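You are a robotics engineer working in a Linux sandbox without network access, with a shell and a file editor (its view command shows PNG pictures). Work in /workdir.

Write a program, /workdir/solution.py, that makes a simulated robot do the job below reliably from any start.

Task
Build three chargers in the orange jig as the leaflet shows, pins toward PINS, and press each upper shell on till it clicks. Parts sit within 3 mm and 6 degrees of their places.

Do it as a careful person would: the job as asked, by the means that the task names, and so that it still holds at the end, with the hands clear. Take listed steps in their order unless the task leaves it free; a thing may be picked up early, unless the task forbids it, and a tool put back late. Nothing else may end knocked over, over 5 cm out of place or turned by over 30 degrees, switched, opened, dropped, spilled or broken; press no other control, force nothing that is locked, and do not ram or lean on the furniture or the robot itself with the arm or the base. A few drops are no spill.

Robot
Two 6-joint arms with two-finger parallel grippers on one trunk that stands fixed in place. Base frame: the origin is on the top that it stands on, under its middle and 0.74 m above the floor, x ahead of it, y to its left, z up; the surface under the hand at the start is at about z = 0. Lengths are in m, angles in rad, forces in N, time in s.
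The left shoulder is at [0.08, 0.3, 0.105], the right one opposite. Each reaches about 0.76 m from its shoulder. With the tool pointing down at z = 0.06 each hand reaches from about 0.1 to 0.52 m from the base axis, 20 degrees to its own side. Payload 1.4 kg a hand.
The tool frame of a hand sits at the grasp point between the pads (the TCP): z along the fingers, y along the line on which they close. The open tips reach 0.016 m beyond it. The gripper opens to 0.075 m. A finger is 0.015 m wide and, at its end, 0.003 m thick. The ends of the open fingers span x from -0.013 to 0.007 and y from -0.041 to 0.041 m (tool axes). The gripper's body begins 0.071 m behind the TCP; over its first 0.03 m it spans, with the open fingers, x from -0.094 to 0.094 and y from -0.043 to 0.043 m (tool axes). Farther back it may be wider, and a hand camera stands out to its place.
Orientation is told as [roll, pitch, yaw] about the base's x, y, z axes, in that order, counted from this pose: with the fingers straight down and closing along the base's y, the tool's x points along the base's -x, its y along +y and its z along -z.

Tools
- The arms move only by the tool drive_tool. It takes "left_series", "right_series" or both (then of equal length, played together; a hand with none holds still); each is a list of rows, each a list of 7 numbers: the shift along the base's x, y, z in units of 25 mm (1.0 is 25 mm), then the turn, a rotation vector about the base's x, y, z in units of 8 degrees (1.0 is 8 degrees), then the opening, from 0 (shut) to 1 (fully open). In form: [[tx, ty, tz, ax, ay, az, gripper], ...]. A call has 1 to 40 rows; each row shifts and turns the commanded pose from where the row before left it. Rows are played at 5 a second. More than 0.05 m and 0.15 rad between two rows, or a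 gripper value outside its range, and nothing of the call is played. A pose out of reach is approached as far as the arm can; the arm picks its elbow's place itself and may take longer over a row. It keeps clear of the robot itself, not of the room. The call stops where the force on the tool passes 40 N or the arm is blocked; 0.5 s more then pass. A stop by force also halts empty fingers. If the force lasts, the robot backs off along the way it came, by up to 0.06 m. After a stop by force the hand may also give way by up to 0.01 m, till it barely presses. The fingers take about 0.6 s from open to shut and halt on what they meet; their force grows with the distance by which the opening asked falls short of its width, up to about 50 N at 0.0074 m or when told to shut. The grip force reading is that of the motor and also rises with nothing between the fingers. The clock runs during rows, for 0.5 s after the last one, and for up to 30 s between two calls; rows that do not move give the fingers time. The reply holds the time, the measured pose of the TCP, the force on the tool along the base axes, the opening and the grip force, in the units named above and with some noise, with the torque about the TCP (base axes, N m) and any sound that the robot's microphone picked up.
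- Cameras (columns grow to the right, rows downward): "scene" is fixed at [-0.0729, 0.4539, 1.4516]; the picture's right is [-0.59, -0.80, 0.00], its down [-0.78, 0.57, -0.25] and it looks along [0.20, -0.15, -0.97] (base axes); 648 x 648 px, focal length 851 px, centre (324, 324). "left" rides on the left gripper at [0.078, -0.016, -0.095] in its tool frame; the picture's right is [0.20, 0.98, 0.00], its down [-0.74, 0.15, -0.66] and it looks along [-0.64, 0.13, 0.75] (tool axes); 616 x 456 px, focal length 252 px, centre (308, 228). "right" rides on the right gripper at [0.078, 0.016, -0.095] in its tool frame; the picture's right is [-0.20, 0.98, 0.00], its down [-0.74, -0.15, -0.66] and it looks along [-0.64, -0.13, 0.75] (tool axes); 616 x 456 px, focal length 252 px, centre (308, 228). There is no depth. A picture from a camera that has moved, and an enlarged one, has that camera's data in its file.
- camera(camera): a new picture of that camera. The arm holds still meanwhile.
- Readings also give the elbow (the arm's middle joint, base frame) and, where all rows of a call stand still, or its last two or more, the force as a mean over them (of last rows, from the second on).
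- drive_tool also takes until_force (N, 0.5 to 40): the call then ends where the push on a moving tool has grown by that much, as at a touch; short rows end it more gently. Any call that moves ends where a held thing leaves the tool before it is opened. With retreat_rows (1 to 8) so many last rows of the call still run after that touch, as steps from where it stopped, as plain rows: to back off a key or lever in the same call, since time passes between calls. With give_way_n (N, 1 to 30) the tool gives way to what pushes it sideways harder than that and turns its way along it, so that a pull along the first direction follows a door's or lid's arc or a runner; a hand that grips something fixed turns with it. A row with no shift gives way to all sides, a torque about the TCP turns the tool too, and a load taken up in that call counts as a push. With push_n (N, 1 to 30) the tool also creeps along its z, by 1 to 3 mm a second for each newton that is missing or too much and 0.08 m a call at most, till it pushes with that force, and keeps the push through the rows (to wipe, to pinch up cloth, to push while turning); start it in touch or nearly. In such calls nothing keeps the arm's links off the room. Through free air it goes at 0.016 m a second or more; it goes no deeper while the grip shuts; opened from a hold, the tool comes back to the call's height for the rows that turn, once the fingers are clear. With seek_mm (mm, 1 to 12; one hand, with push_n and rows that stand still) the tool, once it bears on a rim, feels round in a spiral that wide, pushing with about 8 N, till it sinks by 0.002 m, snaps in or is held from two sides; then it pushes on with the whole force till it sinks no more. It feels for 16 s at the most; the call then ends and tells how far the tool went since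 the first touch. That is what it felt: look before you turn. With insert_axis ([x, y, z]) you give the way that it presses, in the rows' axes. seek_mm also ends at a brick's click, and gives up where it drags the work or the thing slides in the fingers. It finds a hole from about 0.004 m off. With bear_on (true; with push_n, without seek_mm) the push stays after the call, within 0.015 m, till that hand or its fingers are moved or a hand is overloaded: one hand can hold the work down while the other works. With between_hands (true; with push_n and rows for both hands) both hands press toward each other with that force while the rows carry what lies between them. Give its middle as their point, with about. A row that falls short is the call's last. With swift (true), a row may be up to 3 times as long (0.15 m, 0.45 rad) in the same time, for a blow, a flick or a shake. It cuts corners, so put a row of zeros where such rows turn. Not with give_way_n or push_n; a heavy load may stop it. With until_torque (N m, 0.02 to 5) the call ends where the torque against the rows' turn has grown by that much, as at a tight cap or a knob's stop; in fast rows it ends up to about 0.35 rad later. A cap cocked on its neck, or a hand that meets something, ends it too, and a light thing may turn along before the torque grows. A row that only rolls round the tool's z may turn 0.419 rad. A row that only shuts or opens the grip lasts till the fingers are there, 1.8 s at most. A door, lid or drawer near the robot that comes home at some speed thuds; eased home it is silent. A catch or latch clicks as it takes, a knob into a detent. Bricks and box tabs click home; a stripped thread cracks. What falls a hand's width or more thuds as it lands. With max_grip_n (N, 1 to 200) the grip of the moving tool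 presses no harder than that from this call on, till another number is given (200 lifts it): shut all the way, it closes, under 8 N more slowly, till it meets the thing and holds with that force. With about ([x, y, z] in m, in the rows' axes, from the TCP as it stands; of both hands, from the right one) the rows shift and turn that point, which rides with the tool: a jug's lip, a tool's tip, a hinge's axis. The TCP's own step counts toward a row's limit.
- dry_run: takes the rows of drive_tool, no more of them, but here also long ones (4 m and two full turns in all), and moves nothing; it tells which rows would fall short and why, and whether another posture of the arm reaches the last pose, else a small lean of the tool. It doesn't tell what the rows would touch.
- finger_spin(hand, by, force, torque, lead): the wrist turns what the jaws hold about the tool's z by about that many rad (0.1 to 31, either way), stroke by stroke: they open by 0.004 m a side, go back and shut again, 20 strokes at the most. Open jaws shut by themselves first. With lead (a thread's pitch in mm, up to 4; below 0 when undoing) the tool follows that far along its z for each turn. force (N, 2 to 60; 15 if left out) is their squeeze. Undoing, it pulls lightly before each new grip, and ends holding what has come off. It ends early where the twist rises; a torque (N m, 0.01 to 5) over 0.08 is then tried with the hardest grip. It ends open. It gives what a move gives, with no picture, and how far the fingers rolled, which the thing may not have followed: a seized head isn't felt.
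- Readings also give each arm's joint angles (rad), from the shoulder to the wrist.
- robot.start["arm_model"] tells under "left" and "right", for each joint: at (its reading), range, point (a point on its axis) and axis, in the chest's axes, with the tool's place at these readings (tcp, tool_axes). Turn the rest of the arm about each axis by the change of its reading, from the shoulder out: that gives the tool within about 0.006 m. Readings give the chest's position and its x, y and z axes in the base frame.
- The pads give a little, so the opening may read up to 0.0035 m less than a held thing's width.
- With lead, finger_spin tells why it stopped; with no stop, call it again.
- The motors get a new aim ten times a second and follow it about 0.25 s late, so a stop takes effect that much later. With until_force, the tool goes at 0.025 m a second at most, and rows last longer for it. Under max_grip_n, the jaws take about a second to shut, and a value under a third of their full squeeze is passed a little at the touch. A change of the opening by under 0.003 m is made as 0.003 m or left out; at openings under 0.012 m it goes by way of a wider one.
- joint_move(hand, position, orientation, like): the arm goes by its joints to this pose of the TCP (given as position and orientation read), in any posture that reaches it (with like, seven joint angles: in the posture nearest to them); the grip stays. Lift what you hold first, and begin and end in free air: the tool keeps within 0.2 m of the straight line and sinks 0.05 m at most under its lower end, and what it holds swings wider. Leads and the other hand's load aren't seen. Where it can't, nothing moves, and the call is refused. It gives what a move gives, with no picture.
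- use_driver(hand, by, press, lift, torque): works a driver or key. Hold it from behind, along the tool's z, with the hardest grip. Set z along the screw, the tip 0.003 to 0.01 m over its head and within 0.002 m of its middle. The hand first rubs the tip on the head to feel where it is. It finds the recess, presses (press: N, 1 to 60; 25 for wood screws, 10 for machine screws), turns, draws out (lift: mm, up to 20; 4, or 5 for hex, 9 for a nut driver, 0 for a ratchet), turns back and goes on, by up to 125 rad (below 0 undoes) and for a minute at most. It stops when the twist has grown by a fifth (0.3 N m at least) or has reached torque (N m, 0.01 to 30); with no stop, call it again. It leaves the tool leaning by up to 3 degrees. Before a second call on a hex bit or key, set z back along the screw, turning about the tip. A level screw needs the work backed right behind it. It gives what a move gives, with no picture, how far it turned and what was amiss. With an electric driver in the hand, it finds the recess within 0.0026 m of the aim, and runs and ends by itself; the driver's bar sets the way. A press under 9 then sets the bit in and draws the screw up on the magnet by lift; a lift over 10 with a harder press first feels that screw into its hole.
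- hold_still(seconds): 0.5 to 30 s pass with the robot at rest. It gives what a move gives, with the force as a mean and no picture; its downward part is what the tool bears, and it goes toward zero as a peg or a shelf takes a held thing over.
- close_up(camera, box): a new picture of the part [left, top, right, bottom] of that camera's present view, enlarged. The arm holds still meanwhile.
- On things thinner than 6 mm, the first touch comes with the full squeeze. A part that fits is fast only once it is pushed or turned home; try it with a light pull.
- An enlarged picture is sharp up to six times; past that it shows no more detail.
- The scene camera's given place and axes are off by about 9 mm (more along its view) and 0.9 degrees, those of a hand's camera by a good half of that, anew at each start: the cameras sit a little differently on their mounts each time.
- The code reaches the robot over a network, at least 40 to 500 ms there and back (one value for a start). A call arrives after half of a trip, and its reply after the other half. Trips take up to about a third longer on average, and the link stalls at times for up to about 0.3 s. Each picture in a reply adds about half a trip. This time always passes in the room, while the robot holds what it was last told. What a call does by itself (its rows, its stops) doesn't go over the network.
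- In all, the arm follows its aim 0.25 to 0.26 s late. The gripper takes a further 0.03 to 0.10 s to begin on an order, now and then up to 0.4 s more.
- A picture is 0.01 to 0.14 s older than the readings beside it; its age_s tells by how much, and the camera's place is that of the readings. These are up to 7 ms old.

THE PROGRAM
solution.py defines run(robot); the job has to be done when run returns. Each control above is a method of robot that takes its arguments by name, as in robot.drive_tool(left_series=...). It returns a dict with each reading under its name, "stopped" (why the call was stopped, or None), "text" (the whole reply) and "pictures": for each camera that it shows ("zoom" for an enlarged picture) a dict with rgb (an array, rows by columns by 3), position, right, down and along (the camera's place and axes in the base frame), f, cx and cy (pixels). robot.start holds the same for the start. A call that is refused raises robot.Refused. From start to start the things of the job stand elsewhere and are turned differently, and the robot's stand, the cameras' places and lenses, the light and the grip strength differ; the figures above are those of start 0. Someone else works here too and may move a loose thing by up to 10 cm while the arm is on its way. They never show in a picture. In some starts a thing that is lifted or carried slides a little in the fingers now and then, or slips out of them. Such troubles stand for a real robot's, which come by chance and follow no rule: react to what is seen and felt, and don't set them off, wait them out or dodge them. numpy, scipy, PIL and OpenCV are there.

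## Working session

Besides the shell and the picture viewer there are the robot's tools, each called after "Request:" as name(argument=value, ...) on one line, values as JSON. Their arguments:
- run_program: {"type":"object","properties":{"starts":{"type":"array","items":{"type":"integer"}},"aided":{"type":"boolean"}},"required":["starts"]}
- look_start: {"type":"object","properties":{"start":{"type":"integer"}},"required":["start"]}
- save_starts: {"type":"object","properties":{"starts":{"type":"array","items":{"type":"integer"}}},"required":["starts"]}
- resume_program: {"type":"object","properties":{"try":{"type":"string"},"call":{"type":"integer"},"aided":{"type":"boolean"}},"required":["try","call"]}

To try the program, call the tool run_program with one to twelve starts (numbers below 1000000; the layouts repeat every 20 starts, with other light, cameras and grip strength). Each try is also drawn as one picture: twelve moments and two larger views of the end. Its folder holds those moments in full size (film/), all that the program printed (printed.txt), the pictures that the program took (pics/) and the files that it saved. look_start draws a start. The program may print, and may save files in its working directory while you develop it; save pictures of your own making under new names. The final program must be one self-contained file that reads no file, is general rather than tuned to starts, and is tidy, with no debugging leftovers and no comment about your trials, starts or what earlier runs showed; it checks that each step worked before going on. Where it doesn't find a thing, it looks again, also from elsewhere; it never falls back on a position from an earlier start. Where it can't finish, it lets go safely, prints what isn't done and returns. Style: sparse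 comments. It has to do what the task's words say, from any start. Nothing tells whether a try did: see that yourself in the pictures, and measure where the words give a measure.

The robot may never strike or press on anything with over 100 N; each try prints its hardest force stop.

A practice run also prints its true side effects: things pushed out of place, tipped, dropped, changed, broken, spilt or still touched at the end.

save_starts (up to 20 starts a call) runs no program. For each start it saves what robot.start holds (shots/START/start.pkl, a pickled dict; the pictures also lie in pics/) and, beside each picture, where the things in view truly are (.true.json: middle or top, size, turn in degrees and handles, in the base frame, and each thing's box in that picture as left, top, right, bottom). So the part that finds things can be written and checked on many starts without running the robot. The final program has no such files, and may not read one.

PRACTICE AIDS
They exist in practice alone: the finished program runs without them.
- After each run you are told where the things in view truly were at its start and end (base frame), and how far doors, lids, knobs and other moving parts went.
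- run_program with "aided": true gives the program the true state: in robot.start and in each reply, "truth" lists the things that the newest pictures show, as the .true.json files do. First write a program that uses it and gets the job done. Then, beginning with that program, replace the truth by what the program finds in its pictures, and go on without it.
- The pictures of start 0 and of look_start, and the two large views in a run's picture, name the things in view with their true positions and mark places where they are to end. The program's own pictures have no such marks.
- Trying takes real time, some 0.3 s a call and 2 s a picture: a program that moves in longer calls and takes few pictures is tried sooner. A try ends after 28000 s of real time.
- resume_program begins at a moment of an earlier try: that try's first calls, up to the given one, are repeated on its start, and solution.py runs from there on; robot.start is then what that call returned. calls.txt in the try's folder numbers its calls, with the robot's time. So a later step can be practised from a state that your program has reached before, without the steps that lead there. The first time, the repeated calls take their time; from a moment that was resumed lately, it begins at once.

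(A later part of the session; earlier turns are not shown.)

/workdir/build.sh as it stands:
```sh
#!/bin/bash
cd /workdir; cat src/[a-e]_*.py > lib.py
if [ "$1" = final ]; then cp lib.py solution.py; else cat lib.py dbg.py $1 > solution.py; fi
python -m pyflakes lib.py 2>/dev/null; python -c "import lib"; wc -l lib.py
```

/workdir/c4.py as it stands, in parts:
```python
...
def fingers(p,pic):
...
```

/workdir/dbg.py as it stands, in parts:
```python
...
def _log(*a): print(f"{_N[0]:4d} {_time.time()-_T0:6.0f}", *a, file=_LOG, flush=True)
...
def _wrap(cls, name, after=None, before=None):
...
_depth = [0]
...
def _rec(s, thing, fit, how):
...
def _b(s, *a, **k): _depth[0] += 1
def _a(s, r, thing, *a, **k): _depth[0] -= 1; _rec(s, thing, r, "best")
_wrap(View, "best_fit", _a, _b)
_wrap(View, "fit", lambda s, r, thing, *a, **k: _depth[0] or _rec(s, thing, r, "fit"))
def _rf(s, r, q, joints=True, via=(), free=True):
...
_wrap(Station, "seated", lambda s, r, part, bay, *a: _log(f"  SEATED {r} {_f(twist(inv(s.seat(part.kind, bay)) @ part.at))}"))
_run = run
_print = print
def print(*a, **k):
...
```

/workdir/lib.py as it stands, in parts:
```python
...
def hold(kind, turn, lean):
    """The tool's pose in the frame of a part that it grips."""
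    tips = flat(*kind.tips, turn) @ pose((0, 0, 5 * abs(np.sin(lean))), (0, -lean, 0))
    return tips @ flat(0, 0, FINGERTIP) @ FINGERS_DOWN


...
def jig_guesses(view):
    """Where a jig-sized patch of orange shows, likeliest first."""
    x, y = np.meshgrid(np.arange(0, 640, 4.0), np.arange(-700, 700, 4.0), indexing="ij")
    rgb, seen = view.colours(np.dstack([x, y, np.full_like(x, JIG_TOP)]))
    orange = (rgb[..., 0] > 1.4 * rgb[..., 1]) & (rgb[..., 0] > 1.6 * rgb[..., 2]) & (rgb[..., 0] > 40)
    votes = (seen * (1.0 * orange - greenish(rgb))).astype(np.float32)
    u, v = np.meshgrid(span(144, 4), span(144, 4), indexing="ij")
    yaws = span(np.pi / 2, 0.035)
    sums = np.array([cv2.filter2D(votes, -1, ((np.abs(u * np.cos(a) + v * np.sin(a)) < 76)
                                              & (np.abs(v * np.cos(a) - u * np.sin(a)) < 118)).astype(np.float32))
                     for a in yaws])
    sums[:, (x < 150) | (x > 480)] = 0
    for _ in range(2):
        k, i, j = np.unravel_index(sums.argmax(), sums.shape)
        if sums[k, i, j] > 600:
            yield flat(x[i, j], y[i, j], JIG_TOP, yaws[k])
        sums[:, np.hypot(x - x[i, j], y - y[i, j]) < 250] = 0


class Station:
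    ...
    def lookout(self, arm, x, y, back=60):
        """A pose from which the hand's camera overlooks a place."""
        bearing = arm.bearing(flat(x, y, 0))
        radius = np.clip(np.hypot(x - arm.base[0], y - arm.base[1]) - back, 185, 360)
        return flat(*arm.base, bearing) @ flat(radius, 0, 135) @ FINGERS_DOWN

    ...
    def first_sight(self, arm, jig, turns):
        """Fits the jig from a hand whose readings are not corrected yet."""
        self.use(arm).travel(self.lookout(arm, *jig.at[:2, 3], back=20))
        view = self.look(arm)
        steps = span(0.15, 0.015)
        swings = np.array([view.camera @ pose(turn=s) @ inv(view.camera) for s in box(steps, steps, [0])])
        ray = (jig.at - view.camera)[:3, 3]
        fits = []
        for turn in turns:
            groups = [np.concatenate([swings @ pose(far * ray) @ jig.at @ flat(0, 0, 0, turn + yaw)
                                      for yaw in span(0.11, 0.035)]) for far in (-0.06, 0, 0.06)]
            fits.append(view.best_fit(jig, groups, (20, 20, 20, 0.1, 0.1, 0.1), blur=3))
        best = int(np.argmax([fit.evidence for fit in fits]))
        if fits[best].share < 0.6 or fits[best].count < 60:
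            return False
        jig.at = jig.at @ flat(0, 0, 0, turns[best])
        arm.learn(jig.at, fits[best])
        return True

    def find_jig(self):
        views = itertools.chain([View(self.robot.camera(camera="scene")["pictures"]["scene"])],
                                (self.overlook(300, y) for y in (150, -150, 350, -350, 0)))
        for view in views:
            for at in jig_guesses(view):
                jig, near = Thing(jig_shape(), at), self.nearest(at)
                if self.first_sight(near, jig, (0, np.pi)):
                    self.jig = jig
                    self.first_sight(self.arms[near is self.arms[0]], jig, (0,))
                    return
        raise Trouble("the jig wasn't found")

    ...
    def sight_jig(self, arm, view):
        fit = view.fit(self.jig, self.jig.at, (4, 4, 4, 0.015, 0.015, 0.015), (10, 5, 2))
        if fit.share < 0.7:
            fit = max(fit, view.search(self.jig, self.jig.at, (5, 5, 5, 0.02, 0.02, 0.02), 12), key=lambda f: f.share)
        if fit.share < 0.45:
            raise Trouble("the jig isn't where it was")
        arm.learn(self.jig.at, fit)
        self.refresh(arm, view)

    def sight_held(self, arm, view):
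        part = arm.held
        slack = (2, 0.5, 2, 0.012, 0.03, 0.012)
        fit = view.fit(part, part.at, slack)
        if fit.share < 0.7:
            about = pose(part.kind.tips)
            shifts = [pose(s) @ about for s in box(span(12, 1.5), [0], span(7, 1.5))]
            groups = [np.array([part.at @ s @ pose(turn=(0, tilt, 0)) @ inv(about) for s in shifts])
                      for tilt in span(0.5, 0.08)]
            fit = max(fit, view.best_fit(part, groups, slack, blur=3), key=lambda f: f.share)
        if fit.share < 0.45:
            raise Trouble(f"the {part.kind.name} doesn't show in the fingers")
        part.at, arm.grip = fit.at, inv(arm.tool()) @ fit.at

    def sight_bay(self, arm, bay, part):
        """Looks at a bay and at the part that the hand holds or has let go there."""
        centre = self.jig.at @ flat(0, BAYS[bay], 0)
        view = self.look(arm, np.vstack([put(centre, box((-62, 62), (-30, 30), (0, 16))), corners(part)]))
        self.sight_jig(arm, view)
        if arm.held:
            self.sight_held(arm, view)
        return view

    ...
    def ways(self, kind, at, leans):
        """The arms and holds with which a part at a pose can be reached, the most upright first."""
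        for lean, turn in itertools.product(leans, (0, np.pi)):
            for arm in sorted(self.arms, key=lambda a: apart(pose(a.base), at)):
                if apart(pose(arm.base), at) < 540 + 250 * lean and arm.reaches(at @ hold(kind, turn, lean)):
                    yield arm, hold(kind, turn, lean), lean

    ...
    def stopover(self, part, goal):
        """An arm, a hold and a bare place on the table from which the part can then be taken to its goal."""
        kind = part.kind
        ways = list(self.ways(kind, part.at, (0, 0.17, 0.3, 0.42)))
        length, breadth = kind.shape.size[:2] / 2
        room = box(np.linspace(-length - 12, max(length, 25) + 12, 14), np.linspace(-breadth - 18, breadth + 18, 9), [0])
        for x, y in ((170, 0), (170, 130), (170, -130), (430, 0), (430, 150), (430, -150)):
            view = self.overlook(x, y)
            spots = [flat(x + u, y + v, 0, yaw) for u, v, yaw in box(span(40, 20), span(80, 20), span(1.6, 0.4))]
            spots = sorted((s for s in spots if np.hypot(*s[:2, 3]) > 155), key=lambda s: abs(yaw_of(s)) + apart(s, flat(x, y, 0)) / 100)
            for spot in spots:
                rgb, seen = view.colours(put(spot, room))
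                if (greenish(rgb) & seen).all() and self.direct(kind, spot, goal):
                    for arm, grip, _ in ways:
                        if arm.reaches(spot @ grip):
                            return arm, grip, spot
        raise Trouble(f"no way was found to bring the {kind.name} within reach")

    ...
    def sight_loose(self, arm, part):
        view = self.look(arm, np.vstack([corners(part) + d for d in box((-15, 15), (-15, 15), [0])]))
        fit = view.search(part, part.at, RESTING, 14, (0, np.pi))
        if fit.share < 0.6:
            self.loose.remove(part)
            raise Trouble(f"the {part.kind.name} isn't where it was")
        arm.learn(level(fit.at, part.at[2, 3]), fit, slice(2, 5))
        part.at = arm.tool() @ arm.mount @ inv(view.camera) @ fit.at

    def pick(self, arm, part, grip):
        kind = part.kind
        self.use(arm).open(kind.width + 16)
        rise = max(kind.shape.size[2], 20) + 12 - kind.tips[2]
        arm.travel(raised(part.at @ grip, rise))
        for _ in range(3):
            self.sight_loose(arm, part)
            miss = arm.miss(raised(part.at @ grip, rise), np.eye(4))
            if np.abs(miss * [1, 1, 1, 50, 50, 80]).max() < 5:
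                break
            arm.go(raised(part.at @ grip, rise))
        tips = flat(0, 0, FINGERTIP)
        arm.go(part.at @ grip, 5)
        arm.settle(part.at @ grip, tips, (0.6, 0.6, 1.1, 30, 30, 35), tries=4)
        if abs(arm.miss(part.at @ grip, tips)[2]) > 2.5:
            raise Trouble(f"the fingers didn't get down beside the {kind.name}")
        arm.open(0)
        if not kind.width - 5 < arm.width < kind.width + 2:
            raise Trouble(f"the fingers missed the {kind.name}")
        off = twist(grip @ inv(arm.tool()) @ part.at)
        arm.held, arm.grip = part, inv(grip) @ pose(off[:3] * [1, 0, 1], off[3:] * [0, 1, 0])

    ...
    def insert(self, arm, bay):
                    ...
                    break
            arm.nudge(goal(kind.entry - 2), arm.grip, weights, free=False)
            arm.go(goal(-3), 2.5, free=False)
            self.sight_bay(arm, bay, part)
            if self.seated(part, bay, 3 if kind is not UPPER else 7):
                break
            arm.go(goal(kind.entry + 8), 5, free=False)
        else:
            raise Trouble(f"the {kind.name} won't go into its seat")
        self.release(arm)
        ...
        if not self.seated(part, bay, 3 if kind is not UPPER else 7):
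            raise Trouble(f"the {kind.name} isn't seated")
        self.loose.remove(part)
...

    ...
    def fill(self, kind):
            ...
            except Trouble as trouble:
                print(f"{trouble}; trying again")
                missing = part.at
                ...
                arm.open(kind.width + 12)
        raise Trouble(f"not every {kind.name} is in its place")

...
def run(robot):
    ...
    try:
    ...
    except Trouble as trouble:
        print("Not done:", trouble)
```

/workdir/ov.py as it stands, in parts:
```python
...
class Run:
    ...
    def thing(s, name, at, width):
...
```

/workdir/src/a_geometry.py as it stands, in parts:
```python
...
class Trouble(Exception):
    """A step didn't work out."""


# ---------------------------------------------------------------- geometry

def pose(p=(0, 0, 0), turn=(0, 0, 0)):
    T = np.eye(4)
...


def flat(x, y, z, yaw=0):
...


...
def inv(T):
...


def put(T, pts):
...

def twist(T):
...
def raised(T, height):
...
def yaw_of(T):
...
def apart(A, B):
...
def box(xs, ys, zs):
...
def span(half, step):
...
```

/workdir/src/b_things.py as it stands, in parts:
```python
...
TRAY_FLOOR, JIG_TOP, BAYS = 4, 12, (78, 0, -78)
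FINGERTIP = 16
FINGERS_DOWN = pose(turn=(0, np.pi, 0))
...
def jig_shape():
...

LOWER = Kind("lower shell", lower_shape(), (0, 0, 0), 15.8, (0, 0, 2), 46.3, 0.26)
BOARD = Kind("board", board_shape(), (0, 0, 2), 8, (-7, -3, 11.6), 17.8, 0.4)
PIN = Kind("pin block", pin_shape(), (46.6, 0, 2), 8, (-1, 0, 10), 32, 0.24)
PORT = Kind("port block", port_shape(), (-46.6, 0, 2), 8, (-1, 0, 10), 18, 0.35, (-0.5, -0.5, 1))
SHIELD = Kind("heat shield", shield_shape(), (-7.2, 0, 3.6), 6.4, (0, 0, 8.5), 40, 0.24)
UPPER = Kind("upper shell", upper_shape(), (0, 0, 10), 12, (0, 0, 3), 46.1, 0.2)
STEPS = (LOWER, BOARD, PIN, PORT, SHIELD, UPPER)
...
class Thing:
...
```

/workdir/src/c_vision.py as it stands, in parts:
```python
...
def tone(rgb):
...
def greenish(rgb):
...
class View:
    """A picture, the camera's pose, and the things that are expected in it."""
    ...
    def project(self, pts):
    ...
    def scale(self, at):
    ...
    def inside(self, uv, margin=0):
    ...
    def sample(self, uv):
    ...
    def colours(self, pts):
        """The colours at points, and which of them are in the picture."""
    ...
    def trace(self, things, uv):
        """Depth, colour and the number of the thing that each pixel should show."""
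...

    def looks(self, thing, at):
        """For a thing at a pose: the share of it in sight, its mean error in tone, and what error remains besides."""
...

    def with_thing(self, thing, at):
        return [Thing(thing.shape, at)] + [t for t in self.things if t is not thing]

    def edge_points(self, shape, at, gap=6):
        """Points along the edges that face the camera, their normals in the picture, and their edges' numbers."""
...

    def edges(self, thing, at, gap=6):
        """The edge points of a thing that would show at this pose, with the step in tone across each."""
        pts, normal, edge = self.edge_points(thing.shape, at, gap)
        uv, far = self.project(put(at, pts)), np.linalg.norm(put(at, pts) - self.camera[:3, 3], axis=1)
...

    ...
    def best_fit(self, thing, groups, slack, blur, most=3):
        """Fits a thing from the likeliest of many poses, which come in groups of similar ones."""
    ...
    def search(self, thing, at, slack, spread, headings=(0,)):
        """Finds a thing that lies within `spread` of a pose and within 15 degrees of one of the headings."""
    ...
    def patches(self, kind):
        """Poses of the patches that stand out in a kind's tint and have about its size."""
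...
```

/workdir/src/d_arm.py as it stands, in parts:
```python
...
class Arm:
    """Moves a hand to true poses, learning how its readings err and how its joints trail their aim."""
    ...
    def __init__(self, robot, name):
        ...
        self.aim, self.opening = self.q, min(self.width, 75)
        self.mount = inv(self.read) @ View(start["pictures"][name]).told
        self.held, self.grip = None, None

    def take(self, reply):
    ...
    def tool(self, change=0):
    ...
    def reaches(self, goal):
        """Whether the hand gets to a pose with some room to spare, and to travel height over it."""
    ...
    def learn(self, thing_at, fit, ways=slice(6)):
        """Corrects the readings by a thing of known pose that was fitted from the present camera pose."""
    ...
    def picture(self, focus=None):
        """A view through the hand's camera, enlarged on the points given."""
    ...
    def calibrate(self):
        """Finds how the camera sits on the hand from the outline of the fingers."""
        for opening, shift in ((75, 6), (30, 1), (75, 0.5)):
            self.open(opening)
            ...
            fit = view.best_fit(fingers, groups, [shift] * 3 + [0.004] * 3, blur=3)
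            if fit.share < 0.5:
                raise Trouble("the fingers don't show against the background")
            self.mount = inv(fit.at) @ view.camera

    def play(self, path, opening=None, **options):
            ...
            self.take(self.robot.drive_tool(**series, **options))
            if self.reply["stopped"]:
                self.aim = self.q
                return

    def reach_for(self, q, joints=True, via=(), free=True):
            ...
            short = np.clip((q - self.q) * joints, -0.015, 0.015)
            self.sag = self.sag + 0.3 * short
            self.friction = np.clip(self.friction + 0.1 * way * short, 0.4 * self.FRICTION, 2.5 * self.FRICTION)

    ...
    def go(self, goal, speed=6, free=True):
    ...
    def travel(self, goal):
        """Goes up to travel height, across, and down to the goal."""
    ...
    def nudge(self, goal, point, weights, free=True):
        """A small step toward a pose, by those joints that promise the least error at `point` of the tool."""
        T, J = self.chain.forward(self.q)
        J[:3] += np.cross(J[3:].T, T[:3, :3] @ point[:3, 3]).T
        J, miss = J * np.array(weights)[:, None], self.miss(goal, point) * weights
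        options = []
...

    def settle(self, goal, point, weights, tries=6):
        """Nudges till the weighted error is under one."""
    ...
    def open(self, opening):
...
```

```bash
cd /workdir && cp -r src old/src_013 && python - <<'E'
p='src/c_vision.py'; s=open(p).read()
a=s.index('    def looks('); b=s.index('    def with_thing(')
s=s[:a]+'''    def unlikeness(self, thing, at):
        """How much the picture differs from a thing's colours at a pose; more than one if it is mostly hidden."""
        uv = self.project(put(at, thing.shape.pts))
        blur = 1.3 * self.scale(at) * 40 / np.ptp(uv, axis=0)
        uv = np.dstack(np.meshgrid(*np.linspace(uv.min(0), uv.max(0), 40).T))
        whole = self.trace([Thing(thing.shape, at)], uv.reshape(-1, 2))[2] == 0
        _, colour, owner = self.trace(self.with_thing(thing, at), uv.reshape(-1, 2))
        seen = self.inside(uv) & (owner == 0).reshape(40, 40)
        if seen.sum() <= 0.4 * whole.sum():
            return 2
        soft = lambda rgb: cv2.GaussianBlur(rgb * seen[..., None], (0, 0), blur[0], sigmaY=blur[1])[seen]
        weight = soft(np.ones((40, 40, 3)))
        error = tone(soft(self.sample(uv)) / weight) - tone(soft(colour.reshape(40, 40, 3)) / weight)
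        red, green, blue = error.mean(0)
        return np.linalg.norm([error.std(0).mean(), 0.25 * (green + 0.2), 0.2 * (red - blue)])

'''+s[b:]
s=s.replace('''    def edges(self, thing, at, gap=6):
        """The edge points of a thing that would show at this pose, with the step in tone across each."""
''','''    def edges(self, thing, at, gap=None):
        """The edge points of a thing that would show at this pose, with the step in tone across each."""
        gap = gap or np.clip(thing.shape.size.max() * self.scale(at) / 10, 3, 6)
''').replace("def edge_points(self, shape, at, gap=6)","def edge_points(self, shape, at, gap)")
open(p,'w').write(s)

p='src/b_things.py'; s=open(p).read()
for a,b in (("46.3, 0.26","46.3, 0.26"),("17.8, 0.4)","17.8, 0.34)"),("32, 0.24","32, 0.21"),("18, 0.35","18, 0.28"),("40, 0.24","40, 0.17"),("46.1, 0.2)","46.1, 0.2)")): 
    assert a in s; s=s.replace(a,b)
open(p,'w').write(s)

p='src/d_arm.py'; s=open(p).read()
s=s.replace('''        """Finds how the camera sits on the hand from the outline of the fingers."""
''','''        """Finds how the camera sits on the hand from the outline of the fingers; tells whether they showed well."""
''').replace('''            if fit.share < 0.5:
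                raise Trouble("the fingers don't show against the background")
            self.mount = inv(fit.at) @ view.camera
''','''            if fit.share < 0.65:
                return False
            self.mount = inv(fit.at) @ view.camera
        return True
''')
s=s.replace('''            if self.reply["stopped"]:
                self.aim = self.q
                return
''','''            if self.reply["stopped"] or "out of reach" in self.reply["text"]:
                self.aim = self.q
                raise Trouble(f"the {self.name} arm was stopped ({self.reply['stopped'] or 'out of reach'})")
''').replace('''        if self.reply["stopped"]:
            raise Trouble("the arm was stopped: " + str(self.reply["stopped"]))
''','').replace("self.sag = self.sag + 0.3 * short","self.sag = np.clip(self.sag + 0.3 * short, -0.012, 0.012)")
s=s.replace('''        """A small step toward a pose, by those joints that promise the least error at `point` of the tool."""
''','''        """A small step toward a pose, by those joints that promise the least error at `point` of the tool."""
        if np.linalg.norm(self.miss(goal, point) * [1, 1, 1, 100, 100, 100]) > 20:
            return self.go(goal, free=free)
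''')
open(p,'w').write(s)
E
cat > src/e_job.py <<'E'
# ---------------------------------------------------------------- the job

# How far a pose may be off in each of its six ways.
RESTING = (8, 8, 2.5, 0.012, 0.012, 0.1)
ASTRAY = (8, 8, 5, 0.02, 0.02, 0.1)
PLACED = (1, 1, 1, 0.015, 0.015, 0.02)
FIRM = (1, 0.5, 1, 0.006, 0.015, 0.008)
SLID = (3, 0.5, 3, 0.012, 0.05, 0.012)
ALL_ROUND = np.arange(12) * np.pi / 6
TIPS = flat(0, 0, FINGERTIP)


def hold(kind, turn, lean):
    """The tool's pose in the frame of a part that it grips."""
    tips = flat(*kind.tips, turn) @ pose((0, 0, 5 * abs(np.sin(lean))), (0, -lean, 0))
    return tips @ TIPS @ FINGERS_DOWN


def level(T, height):
    return flat(T[0, 3], T[1, 3], height, yaw_of(T))


def corners(thing, margin=0):
    return np.vstack([put(thing.at, thing.shape.pts) + d for d in box((-margin, margin), (-margin, margin), [0])])


def covers(thing, at):
    return (np.abs(put(inv(thing.at), at[:3, 3]) - thing.shape.centre)[:2] < thing.shape.size[:2] / 2 + 3).all()


def jig_guesses(view):
    """Where a jig-sized patch of orange shows, likeliest first."""
    x, y = np.meshgrid(np.arange(0, 640, 4.0), np.arange(-700, 700, 4.0), indexing="ij")
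    rgb, seen = view.colours(np.dstack([x, y, np.full_like(x, JIG_TOP)]))
    orange = (rgb[..., 0] > 1.4 * rgb[..., 1]) & (rgb[..., 0] > 1.6 * rgb[..., 2]) & (rgb[..., 0] > 40)
    votes = (seen * (1.0 * orange - greenish(rgb))).astype(np.float32)
    u, v = np.meshgrid(span(144, 4), span(144, 4), indexing="ij")
    yaws = span(np.pi / 2, 0.035)
    plates = [(abs(u * np.cos(a) + v * np.sin(a)) < 76) & (abs(v * np.cos(a) - u * np.sin(a)) < 118) for a in yaws]
    sums = np.array([cv2.filter2D(votes, -1, plate.astype(np.float32)) for plate in plates])
    sums[:, (x < 150) | (x > 480)] = 0
    for _ in range(2):
        k, i, j = np.unravel_index(sums.argmax(), sums.shape)
        if sums[k, i, j] > 600:
            yield flat(x[i, j], y[i, j], JIG_TOP, yaws[k])
        sums[:, np.hypot(x - x[i, j], y - y[i, j]) < 250] = 0


class Station:
    def __init__(self, robot):
        self.robot = robot
        self.arms = [Arm(robot, "left"), Arm(robot, "right")]
        self.active = None
        self.jig = None
        self.places = []
        self.loose = []
        self.bays = [{} for _ in BAYS]
        self.closed = set()

    def parts(self):
        return self.loose + [part for bay in self.bays for part in bay.values()]

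    def lacking(self, kind):
        return sum(part.kind is kind for part in self.parts()) < len(BAYS)

    def seat(self, kind, bay):
        shell = self.bays[bay].get(LOWER)
        return (shell.at if shell else self.jig.at @ flat(0, BAYS[bay], 0)) @ pose(kind.seat)

    # -- looking

    def lookout(self, arm, x, y, back=60):
        """A pose from which the hand's camera overlooks a place."""
        bearing = arm.bearing(flat(x, y, 0))
        radius = np.clip(np.hypot(x - arm.base[0], y - arm.base[1]) - back, 185, 360)
        return flat(*arm.base, bearing) @ flat(radius, 0, 135) @ FINGERS_DOWN

    def nearest(self, at):
        return min(self.arms, key=lambda arm: apart(pose(arm.base), at))

    def park(self, arm):
        arm.travel(self.lookout(arm, arm.base[0] + 100, 1.4 * arm.base[1]))

    def use(self, arm):
        if self.active not in (None, arm):
            self.park(self.active)
        self.active = arm
        return arm

    def look(self, arm, focus=None):
        view = arm.picture(focus)
        view.things += [self.jig] * (self.jig is not None) + self.parts()
        self.refresh(arm, view)
        return view

    def refresh(self, arm, view):
        view.things[0].at, view.camera = arm.tool(), arm.tool() @ arm.mount
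        if arm.held:
            arm.held.at = arm.tool() @ arm.grip

    def overlook(self, x, y):
        arm = self.use(self.nearest(flat(x, y, 0)))
        arm.travel(self.lookout(arm, x, y))
        return self.look(arm)

    def calibrate(self, arm):
        for x, y in ((400, 0), (100, 0.4), (300, -0.4), (300, 0.5)):
            arm.travel(self.lookout(arm, arm.base[0] + x, (1 + y) * arm.base[1]))
            if arm.calibrate():
                return self.park(arm)
        raise Trouble("the fingers don't show against the background")

    def first_sight(self, arm, jig, turns):
        """Fits the jig from a hand whose readings are not corrected yet."""
        self.use(arm).travel(self.lookout(arm, *jig.at[:2, 3], back=20))
        view = self.look(arm)
        steps = span(0.15, 0.015)
        swings = np.array([view.camera @ pose(turn=s) @ inv(view.camera) for s in box(steps, steps, [0])])
        ray = (jig.at - view.camera)[:3, 3]
        fits = []
        for turn in turns:
            groups = [np.concatenate([swings @ pose(far * ray) @ jig.at @ flat(0, 0, 0, turn + yaw)
                                      for yaw in span(0.11, 0.035)]) for far in (-0.06, 0, 0.06)]
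            fits.append(view.best_fit(jig, groups, (20, 20, 20, 0.1, 0.1, 0.1), blur=3))
        best = int(np.argmax([fit.evidence for fit in fits]))
        if fits[best].share < 0.6 or fits[best].count < 60:
            return False
        jig.at = jig.at @ flat(0, 0, 0, turns[best])
        arm.learn(jig.at, fits[best])
        return True

    def find_jig(self):
        views = itertools.chain([View(self.robot.camera(camera="scene")["pictures"]["scene"])],
                                (self.overlook(300, y) for y in (150, -150, 350, -350, 0)))
        for view in views:
            for at in jig_guesses(view):
                jig, near = Thing(jig_shape(), at), self.nearest(at)
                if self.first_sight(near, jig, (0, np.pi)):
                    self.jig = jig
                    self.first_sight(self.arms[near is self.arms[0]], jig, (0,))
                    self.places = [put(jig.at, (x, y, 0))[:2] for y in (300, -300, 200, -200, 420, -420, 0)
                                   for x in (-50, 90)]
                    return
        raise Trouble("the jig wasn't found")

    def floor_under(self, view, part):
        x, y = part.shape.size[:2] / 2 + 8
        around = [(u * x, v * y, 0) for u, v, _ in box(span(1, 0.25), span(1, 0.25), [0]) if max(abs(u), abs(v)) == 1]
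        rgb, seen = view.colours(put(level(part.at, 0), around))
        if covers(self.jig, part.at):
            return JIG_TOP
        return 0 if (greenish(rgb) & seen).sum() > 0.6 * seen.sum() else TRAY_FLOOR

    def facing(self, view, part, fit, slack, heading):
        """Of a fit and its reverse, the one nearer to a heading, unless the other looks clearly more like the part."""
        fits = [fit, view.fit(part, fit.at @ flat(0, 0, 0, np.pi), slack)]
        fits.sort(key=lambda f: -np.cos(yaw_of(f.at) - heading))
        return fits[int(view.unlikeness(part, fits[0].at) > 1.15 * view.unlikeness(part, fits[1].at))]

    def spot(self, view):
        """Notes the loose parts that a view shows, after a closer look at each."""
        guesses = []
        for kind in filter(self.lacking, STEPS):
            for at in view.patches(kind):
                if apart(at, self.jig.at) < 560 and not any(covers(other, at) for other in self.parts()):
                    part = Thing(kind.shape, at, kind)
                    fit = view.search(part, at, ASTRAY, 10, ALL_ROUND)
                    part.at = fit.at
                    if fit.share > 0.65 and view.unlikeness(part, fit.at) < 1.5 * kind.unlike:
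                        guesses.append((fit.evidence, part))
        tried = []
        for _, part in sorted(guesses, key=lambda guess: -guess[0]):
            rivals = self.parts() + [other for other in tried if other.kind is part.kind]
            if self.lacking(part.kind) and not any(covers(other, part.at) for other in rivals):
                tried.append(part)
                view = self.look(self.active, corners(part, 10))
                fit = view.search(part, part.at, ASTRAY, 8, ALL_ROUND)
                fit = self.facing(view, part, fit, ASTRAY, yaw_of(self.jig.at))
                if fit.share > 0.7 and fit.count >= 12 and view.unlikeness(part, fit.at) < part.kind.unlike:
                    part.at = fit.at
                    part.at = level(fit.at, self.floor_under(view, part))
                    self.loose.append(part)

    def stock(self, kind, near=None):
        """The loose parts of a kind; looks about, first near a place, while some are unknown."""
        if near is not None:
            self.spot(self.overlook(*near[:2, 3]))
            self.places.sort(key=lambda place: np.linalg.norm(place - near[:2, 3]))
        for _ in self.places:
            if not self.lacking(kind):
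                break
            self.places = self.places[1:] + self.places[:1]
            self.spot(self.overlook(*self.places[-1]))
        return [part for part in self.loose if part.kind is kind]

    def sight_jig(self, arm, view):
        fit = view.fit(self.jig, self.jig.at, (4, 4, 4, 0.015, 0.015, 0.015), (10, 5, 2))
        if fit.share < 0.7:
            fit = max(fit, view.search(self.jig, self.jig.at, (5, 5, 5, 0.02, 0.02, 0.02), 12), key=lambda f: f.share)
        if fit.share < 0.45:
            raise Trouble("the jig isn't where it was")
        arm.learn(self.jig.at, fit)
        self.refresh(arm, view)

    def sight_held(self, arm, view):
        """Checks how the part sits in the fingers, and follows it if it has slid."""
        part = arm.held
        fit = view.fit(part, part.at, FIRM, (4, 2))
        if fit.share > 0.7 and np.abs(put(fit.at - part.at, part.shape.pts)).max() < 0.4:
            return
        if fit.share < 0.75:
            about = pose(part.kind.tips)
            shifts = [pose(s) @ about for s in box(span(9, 1.5), [0], span(9, 1.5))]
            groups = [np.array([part.at @ s @ pose(turn=(0, tilt, 0)) @ inv(about) for s in shifts])
                      for tilt in span(0.5, 0.08)]
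            other = view.best_fit(part, groups, SLID, blur=3)
            fit = other if other.share > fit.share + 0.1 else fit
        if fit.share < 0.45:
            raise Trouble(f"the {part.kind.name} doesn't show in the fingers")
        part.at, arm.grip = fit.at, inv(arm.tool()) @ fit.at

    def sight_bay(self, arm, bay, part):
        """Looks at a bay and at the part that the hand holds or has let go there."""
        centre = self.jig.at @ flat(0, BAYS[bay], 0)
        view = self.look(arm, np.vstack([put(centre, box((-62, 62), (-30, 30), (0, 16))), corners(part)]))
        self.sight_jig(arm, view)
        if arm.held:
            self.sight_held(arm, view)
        shell = self.bays[bay].get(LOWER)
        if shell and part.kind is not UPPER:
            shell.at = view.fit(shell, centre, (0.3, 0.3, 0.05, 0.001, 0.001, 0.003), (3, 2)).at
        return view

    def sight_loose(self, arm, part):
        view = self.look(arm, corners(part, 15))
        fit = self.facing(view, part, view.search(part, part.at, RESTING, 14), RESTING, yaw_of(part.at))
        if fit.share < 0.6 or view.unlikeness(part, fit.at) > 1.4 * part.kind.unlike:
            raise Trouble(f"the {part.kind.name} isn't where it was")
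        if np.cos(yaw_of(fit.at) - yaw_of(part.at)) < 0:
            part.at = level(fit.at, part.at[2, 3])
            raise Replan
        arm.learn(level(fit.at, part.at[2, 3]), fit, slice(2, 3))
        part.at = level(arm.tool() @ arm.mount @ inv(view.camera) @ fit.at, part.at[2, 3])

    # -- planning

    def ways(self, kind, at, leans):
        """The arms and holds with which a part at a pose can be reached, the most upright first."""
        for lean, turn in itertools.product(leans, (0, np.pi)):
            for arm in sorted(self.arms, key=lambda a: apart(pose(a.base), at)):
                if apart(pose(arm.base), at) < 540 + 250 * lean and arm.reaches(at @ hold(kind, turn, lean)):
                    yield arm, hold(kind, turn, lean), lean

    def direct(self, kind, at, goal):
        return next((way for way in self.ways(kind, at, (0, 0.17)) if way[0].reaches(goal @ way[1])), None)

    def next_move(self, kind, parts, bays):
        plans = [[self.direct(kind, part.at, self.seat(kind, bay)) for bay in bays] for part in parts]
        cost = np.array([[(1000 * plan[2] if plan else 2000) + (apart(part.at, self.seat(kind, bay)) / 100) ** 2
                          for plan, bay in zip(row, bays)] for row, part in zip(plans, parts)])
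        i, j = min(zip(*linear_sum_assignment(cost)), key=lambda pair: cost[pair])
        return parts[i], bays[j], plans[i][j]

    def stopover(self, part, goal):
        """An arm, a hold and a bare place on the table from which the part can then be taken to its goal."""
        kind = part.kind
        ways = list(self.ways(kind, part.at, (0, 0.17, 0.3, 0.42)))
        length, breadth = kind.shape.size[:2] / 2 + (12, 18)
        room = box(np.linspace(-length, max(length, 37), 14), np.linspace(-breadth, breadth, 9), [0])
        for x, y in ((170, 0), (170, 130), (170, -130), (430, 0), (430, 150), (430, -150)):
            view = self.overlook(x, y)
            spots = [flat(x + u, y + v, 0, yaw) for u, v, yaw in box(span(40, 20), span(80, 20), span(1.6, 0.4))]
            for spot in sorted(spots, key=lambda s: abs(yaw_of(s)) + apart(s, flat(x, y, 0)) / 100):
                rgb, seen = view.colours(put(spot, room))
                if np.hypot(*spot[:2, 3]) > 155 and (greenish(rgb) & seen).all() and self.direct(kind, spot, goal):
                    for arm, grip, _ in ways:
                        if arm.reaches(spot @ grip):
                            return arm, grip, spot
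        raise Trouble(f"no way was found to bring the {kind.name} within reach")

    # -- handling

    def pick(self, arm, part, grip):
        kind = part.kind
        self.use(arm).open(kind.width + 16)
        rise = max(kind.shape.size[2], 20) + 12 - kind.tips[2]
        arm.travel(raised(part.at @ grip, rise))
        for _ in range(3):
            self.sight_loose(arm, part)
            miss = arm.miss(raised(part.at @ grip, rise), np.eye(4))
            if np.abs(miss * [1, 1, 1, 50, 50, 80]).max() < 5:
                break
            arm.go(raised(part.at @ grip, rise))
        arm.go(part.at @ grip, 5)
        arm.settle(part.at @ grip, TIPS, (0.6, 0.6, 1.3, 30, 30, 35), tries=4)
        if abs(arm.miss(part.at @ grip, TIPS)[2]) > 2.5:
            raise Trouble(f"the fingers didn't get down beside the {kind.name}")
        arm.open(0)
        if not kind.width - 4 < arm.width < kind.width + 2:
            raise Trouble(f"the fingers missed the {kind.name}")
        off = twist(grip @ inv(arm.tool()) @ part.at)
        arm.held, arm.grip = part, inv(grip) @ pose(off[:3] * [1, 0, 1], off[3:] * [0, 1, 0])
        self.sight_held(arm, self.look(arm, corners(part, 5)))

    def release(self, arm):
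        kind, arm.held = arm.held.kind, None
        arm.open(kind.width + 7)
        arm.go(raised(arm.tool(), 24), 5, free=False)

    def set_down(self, arm, spot):
        part = arm.held
        arm.travel(raised(spot, 14) @ inv(arm.grip))
        self.sight_held(arm, self.look(arm, corners(part, 5)))
        arm.go(raised(spot, -3) @ inv(arm.grip), 3, free=False)
        part.at = level(arm.tool() @ arm.grip, spot[2, 3])
        self.release(arm)

    def insert(self, arm, bay):
        part, kind = arm.held, arm.held.kind
        weights = np.array([1, 1, 0.5, 25, 25, max(25, kind.shape.size[0] / 2)]) / 0.7
        goal = lambda height, shift=(0, 0): self.seat(kind, bay) @ flat(*shift, height) @ inv(arm.grip)
        arm.travel(goal(kind.entry + 14))
        for shift in ((0, 0), (0, 0), (0.8, 0), (-0.8, 0), (0, 0.7), (0, -0.7)):
            self.sight_bay(arm, bay, part)
            arm.go(goal(kind.entry + 3, shift), 4)
            for _ in range(4):
                arm.settle(goal(kind.entry + 3, shift), arm.grip, weights)
                self.sight_bay(arm, bay, part)
                if np.linalg.norm(arm.miss(goal(kind.entry + 3, shift), arm.grip) * weights) < 1.3:
                    break
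            arm.nudge(goal(kind.entry - 2, shift), arm.grip, weights, free=False)
            arm.go(goal(-3, shift), 2.5, free=False)
            self.sight_bay(arm, bay, part)
            if self.seated(part, bay):
                break
            arm.go(goal(kind.entry + 8), 5, free=False)
        else:
            raise Trouble(f"the {kind.name} won't go into its seat")
        self.release(arm)
        view = self.sight_bay(arm, bay, part)
        fit = view.fit(part, self.seat(kind, bay) if kind is not UPPER else part.at, PLACED)
        part.at = fit.at
        if fit.share < 0.6 or not self.seated(part, bay):
            raise Trouble(f"the {kind.name} isn't seated")
        self.loose.remove(part)
        self.bays[bay][kind] = part
        if kind is not UPPER:
            part.at = self.seat(kind, bay) if kind is not LOWER else self.jig.at @ flat(0, BAYS[bay], 0)

    def press(self, arm, bay):
        part = self.bays[bay][UPPER]
        arm.open(0)
        top = self.seat(UPPER, bay) @ flat(0, 0, 17 + FINGERTIP) @ FINGERS_DOWN
        arm.go(raised(top, 8), 4)
        arm.settle(raised(top, 8), TIPS, (0.5, 0.5, 0.3, 20, 20, 5))
        for force in (6, 12, 18, 24, 30):
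            arm.take(self.robot.drive_tool(**{arm.name + "_series": [[0] * 7] * 10}, push_n=force))
            _log("PUSH", force, arm.tool()[:3, 3] - top[:3, 3], arm.reply[arm.name + "_force"])
            if "click" in arm.reply["text"]:
                break
        arm.take(self.robot.drive_tool(**{arm.name + "_series": [[0, 0, 0.5, 0, 0, 0, 0]] * 5}))
        _log("UP", arm.tool()[:3, 3] - top[:3, 3])
        arm.aim = arm.q + arm.sag
        arm.open(60)
        arm.go(raised(top, 15))
        view = self.sight_bay(arm, bay, part)
        part.at = view.fit(part, part.at, (2, 2, 2, 0.03, 0.03, 0.03)).at
        self.seated(part, bay)

    def seated(self, part, bay):
        off = np.abs(put(inv(self.seat(part.kind, bay)) @ part.at - np.eye(4), part.shape.pts)).max(0)
        return (off < (2.5, 2.5, 7 if part.kind is UPPER else 2.5)).all()

    def recover(self, part, home):
        """Puts back a part that is still in the fingers; else forgets where it was."""
        arm = self.active
        if arm.held and arm.width > part.kind.width - 4:
            return self.set_down(arm, home)
        arm.held = None
        arm.open(part.kind.width + 10)
        self.loose.remove(part)

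    def fill(self, kind):
        near = None
        for _ in range(12):
            bays = [k for k, bay in enumerate(self.bays) if kind not in bay]
            if not bays:
                return
            parts = self.stock(kind, near)
            if not parts:
                break
            part, bay, plan = self.next_move(kind, parts, bays)
            home, near = part.at, None
            try:
                if plan:
                    self.pick(plan[0], part, plan[1])
                    self.insert(plan[0], bay)
                    if kind is UPPER:
                        self.press(plan[0], bay)
                else:
                    arm, grip, spot = self.stopover(part, self.seat(kind, bay))
                    self.pick(arm, part, grip)
                    self.set_down(arm, spot)
            except Replan:
                continue
            except Trouble as trouble:
                print(f"{trouble}; trying again")
                near = self.active.tool()
                self.recover(part, home)
        raise Trouble(f"not every {kind.name} is in its place")

    def build(self):
        for arm in self.arms:
            self.calibrate(arm)
        self.find_jig()
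        for kind in STEPS:
            self.fill(kind)
        self.use(None)


def run(robot):
    station = Station(robot)
    try:
        station.build()
    except Trouble as trouble:
        print("Not done:", trouble)
E
python - <<'E'
p='/workdir/src/a_geometry.py'; s=open(p).read()
s=s.replace('''    """A step didn't work out."""
''','''    """A step didn't work out."""


class Replan(Exception):
    """A part lies otherwise than was planned for."""
''')
open(p,'w').write(s)
p='/workdir/dbg.py'; s=open(p).read()
s=s.replace('''_run = run''','''_wrap(View, "unlikeness", lambda s, r, thing, at: s.f > 300 and _log(f"      unlike #{s.n} {thing.kind.name} {r:.2f} yaw {yaw_of(at):.2f}"))
_wrap(Station, "spot", lambda s, r, view: _log("SPOT", [(p.kind.name[:3], *p.at[:3, 3].round().astype(int).tolist()) for p in s.loose]))
_run = run''')
s=s.replace('''def _a(s, r, thing, *a, **k): _depth[0] -= 1; _rec(s, thing, r, "best")''','''def _a(s, r, thing, *a, **k):
    _depth[0] -= 1
    if s.f > 300 or r.share > 0.65 or not thing.kind: _rec(s, thing, r, "best")''')
open(p,'w').write(s)
E
./build.sh
```

```text
1131 lib.py
```

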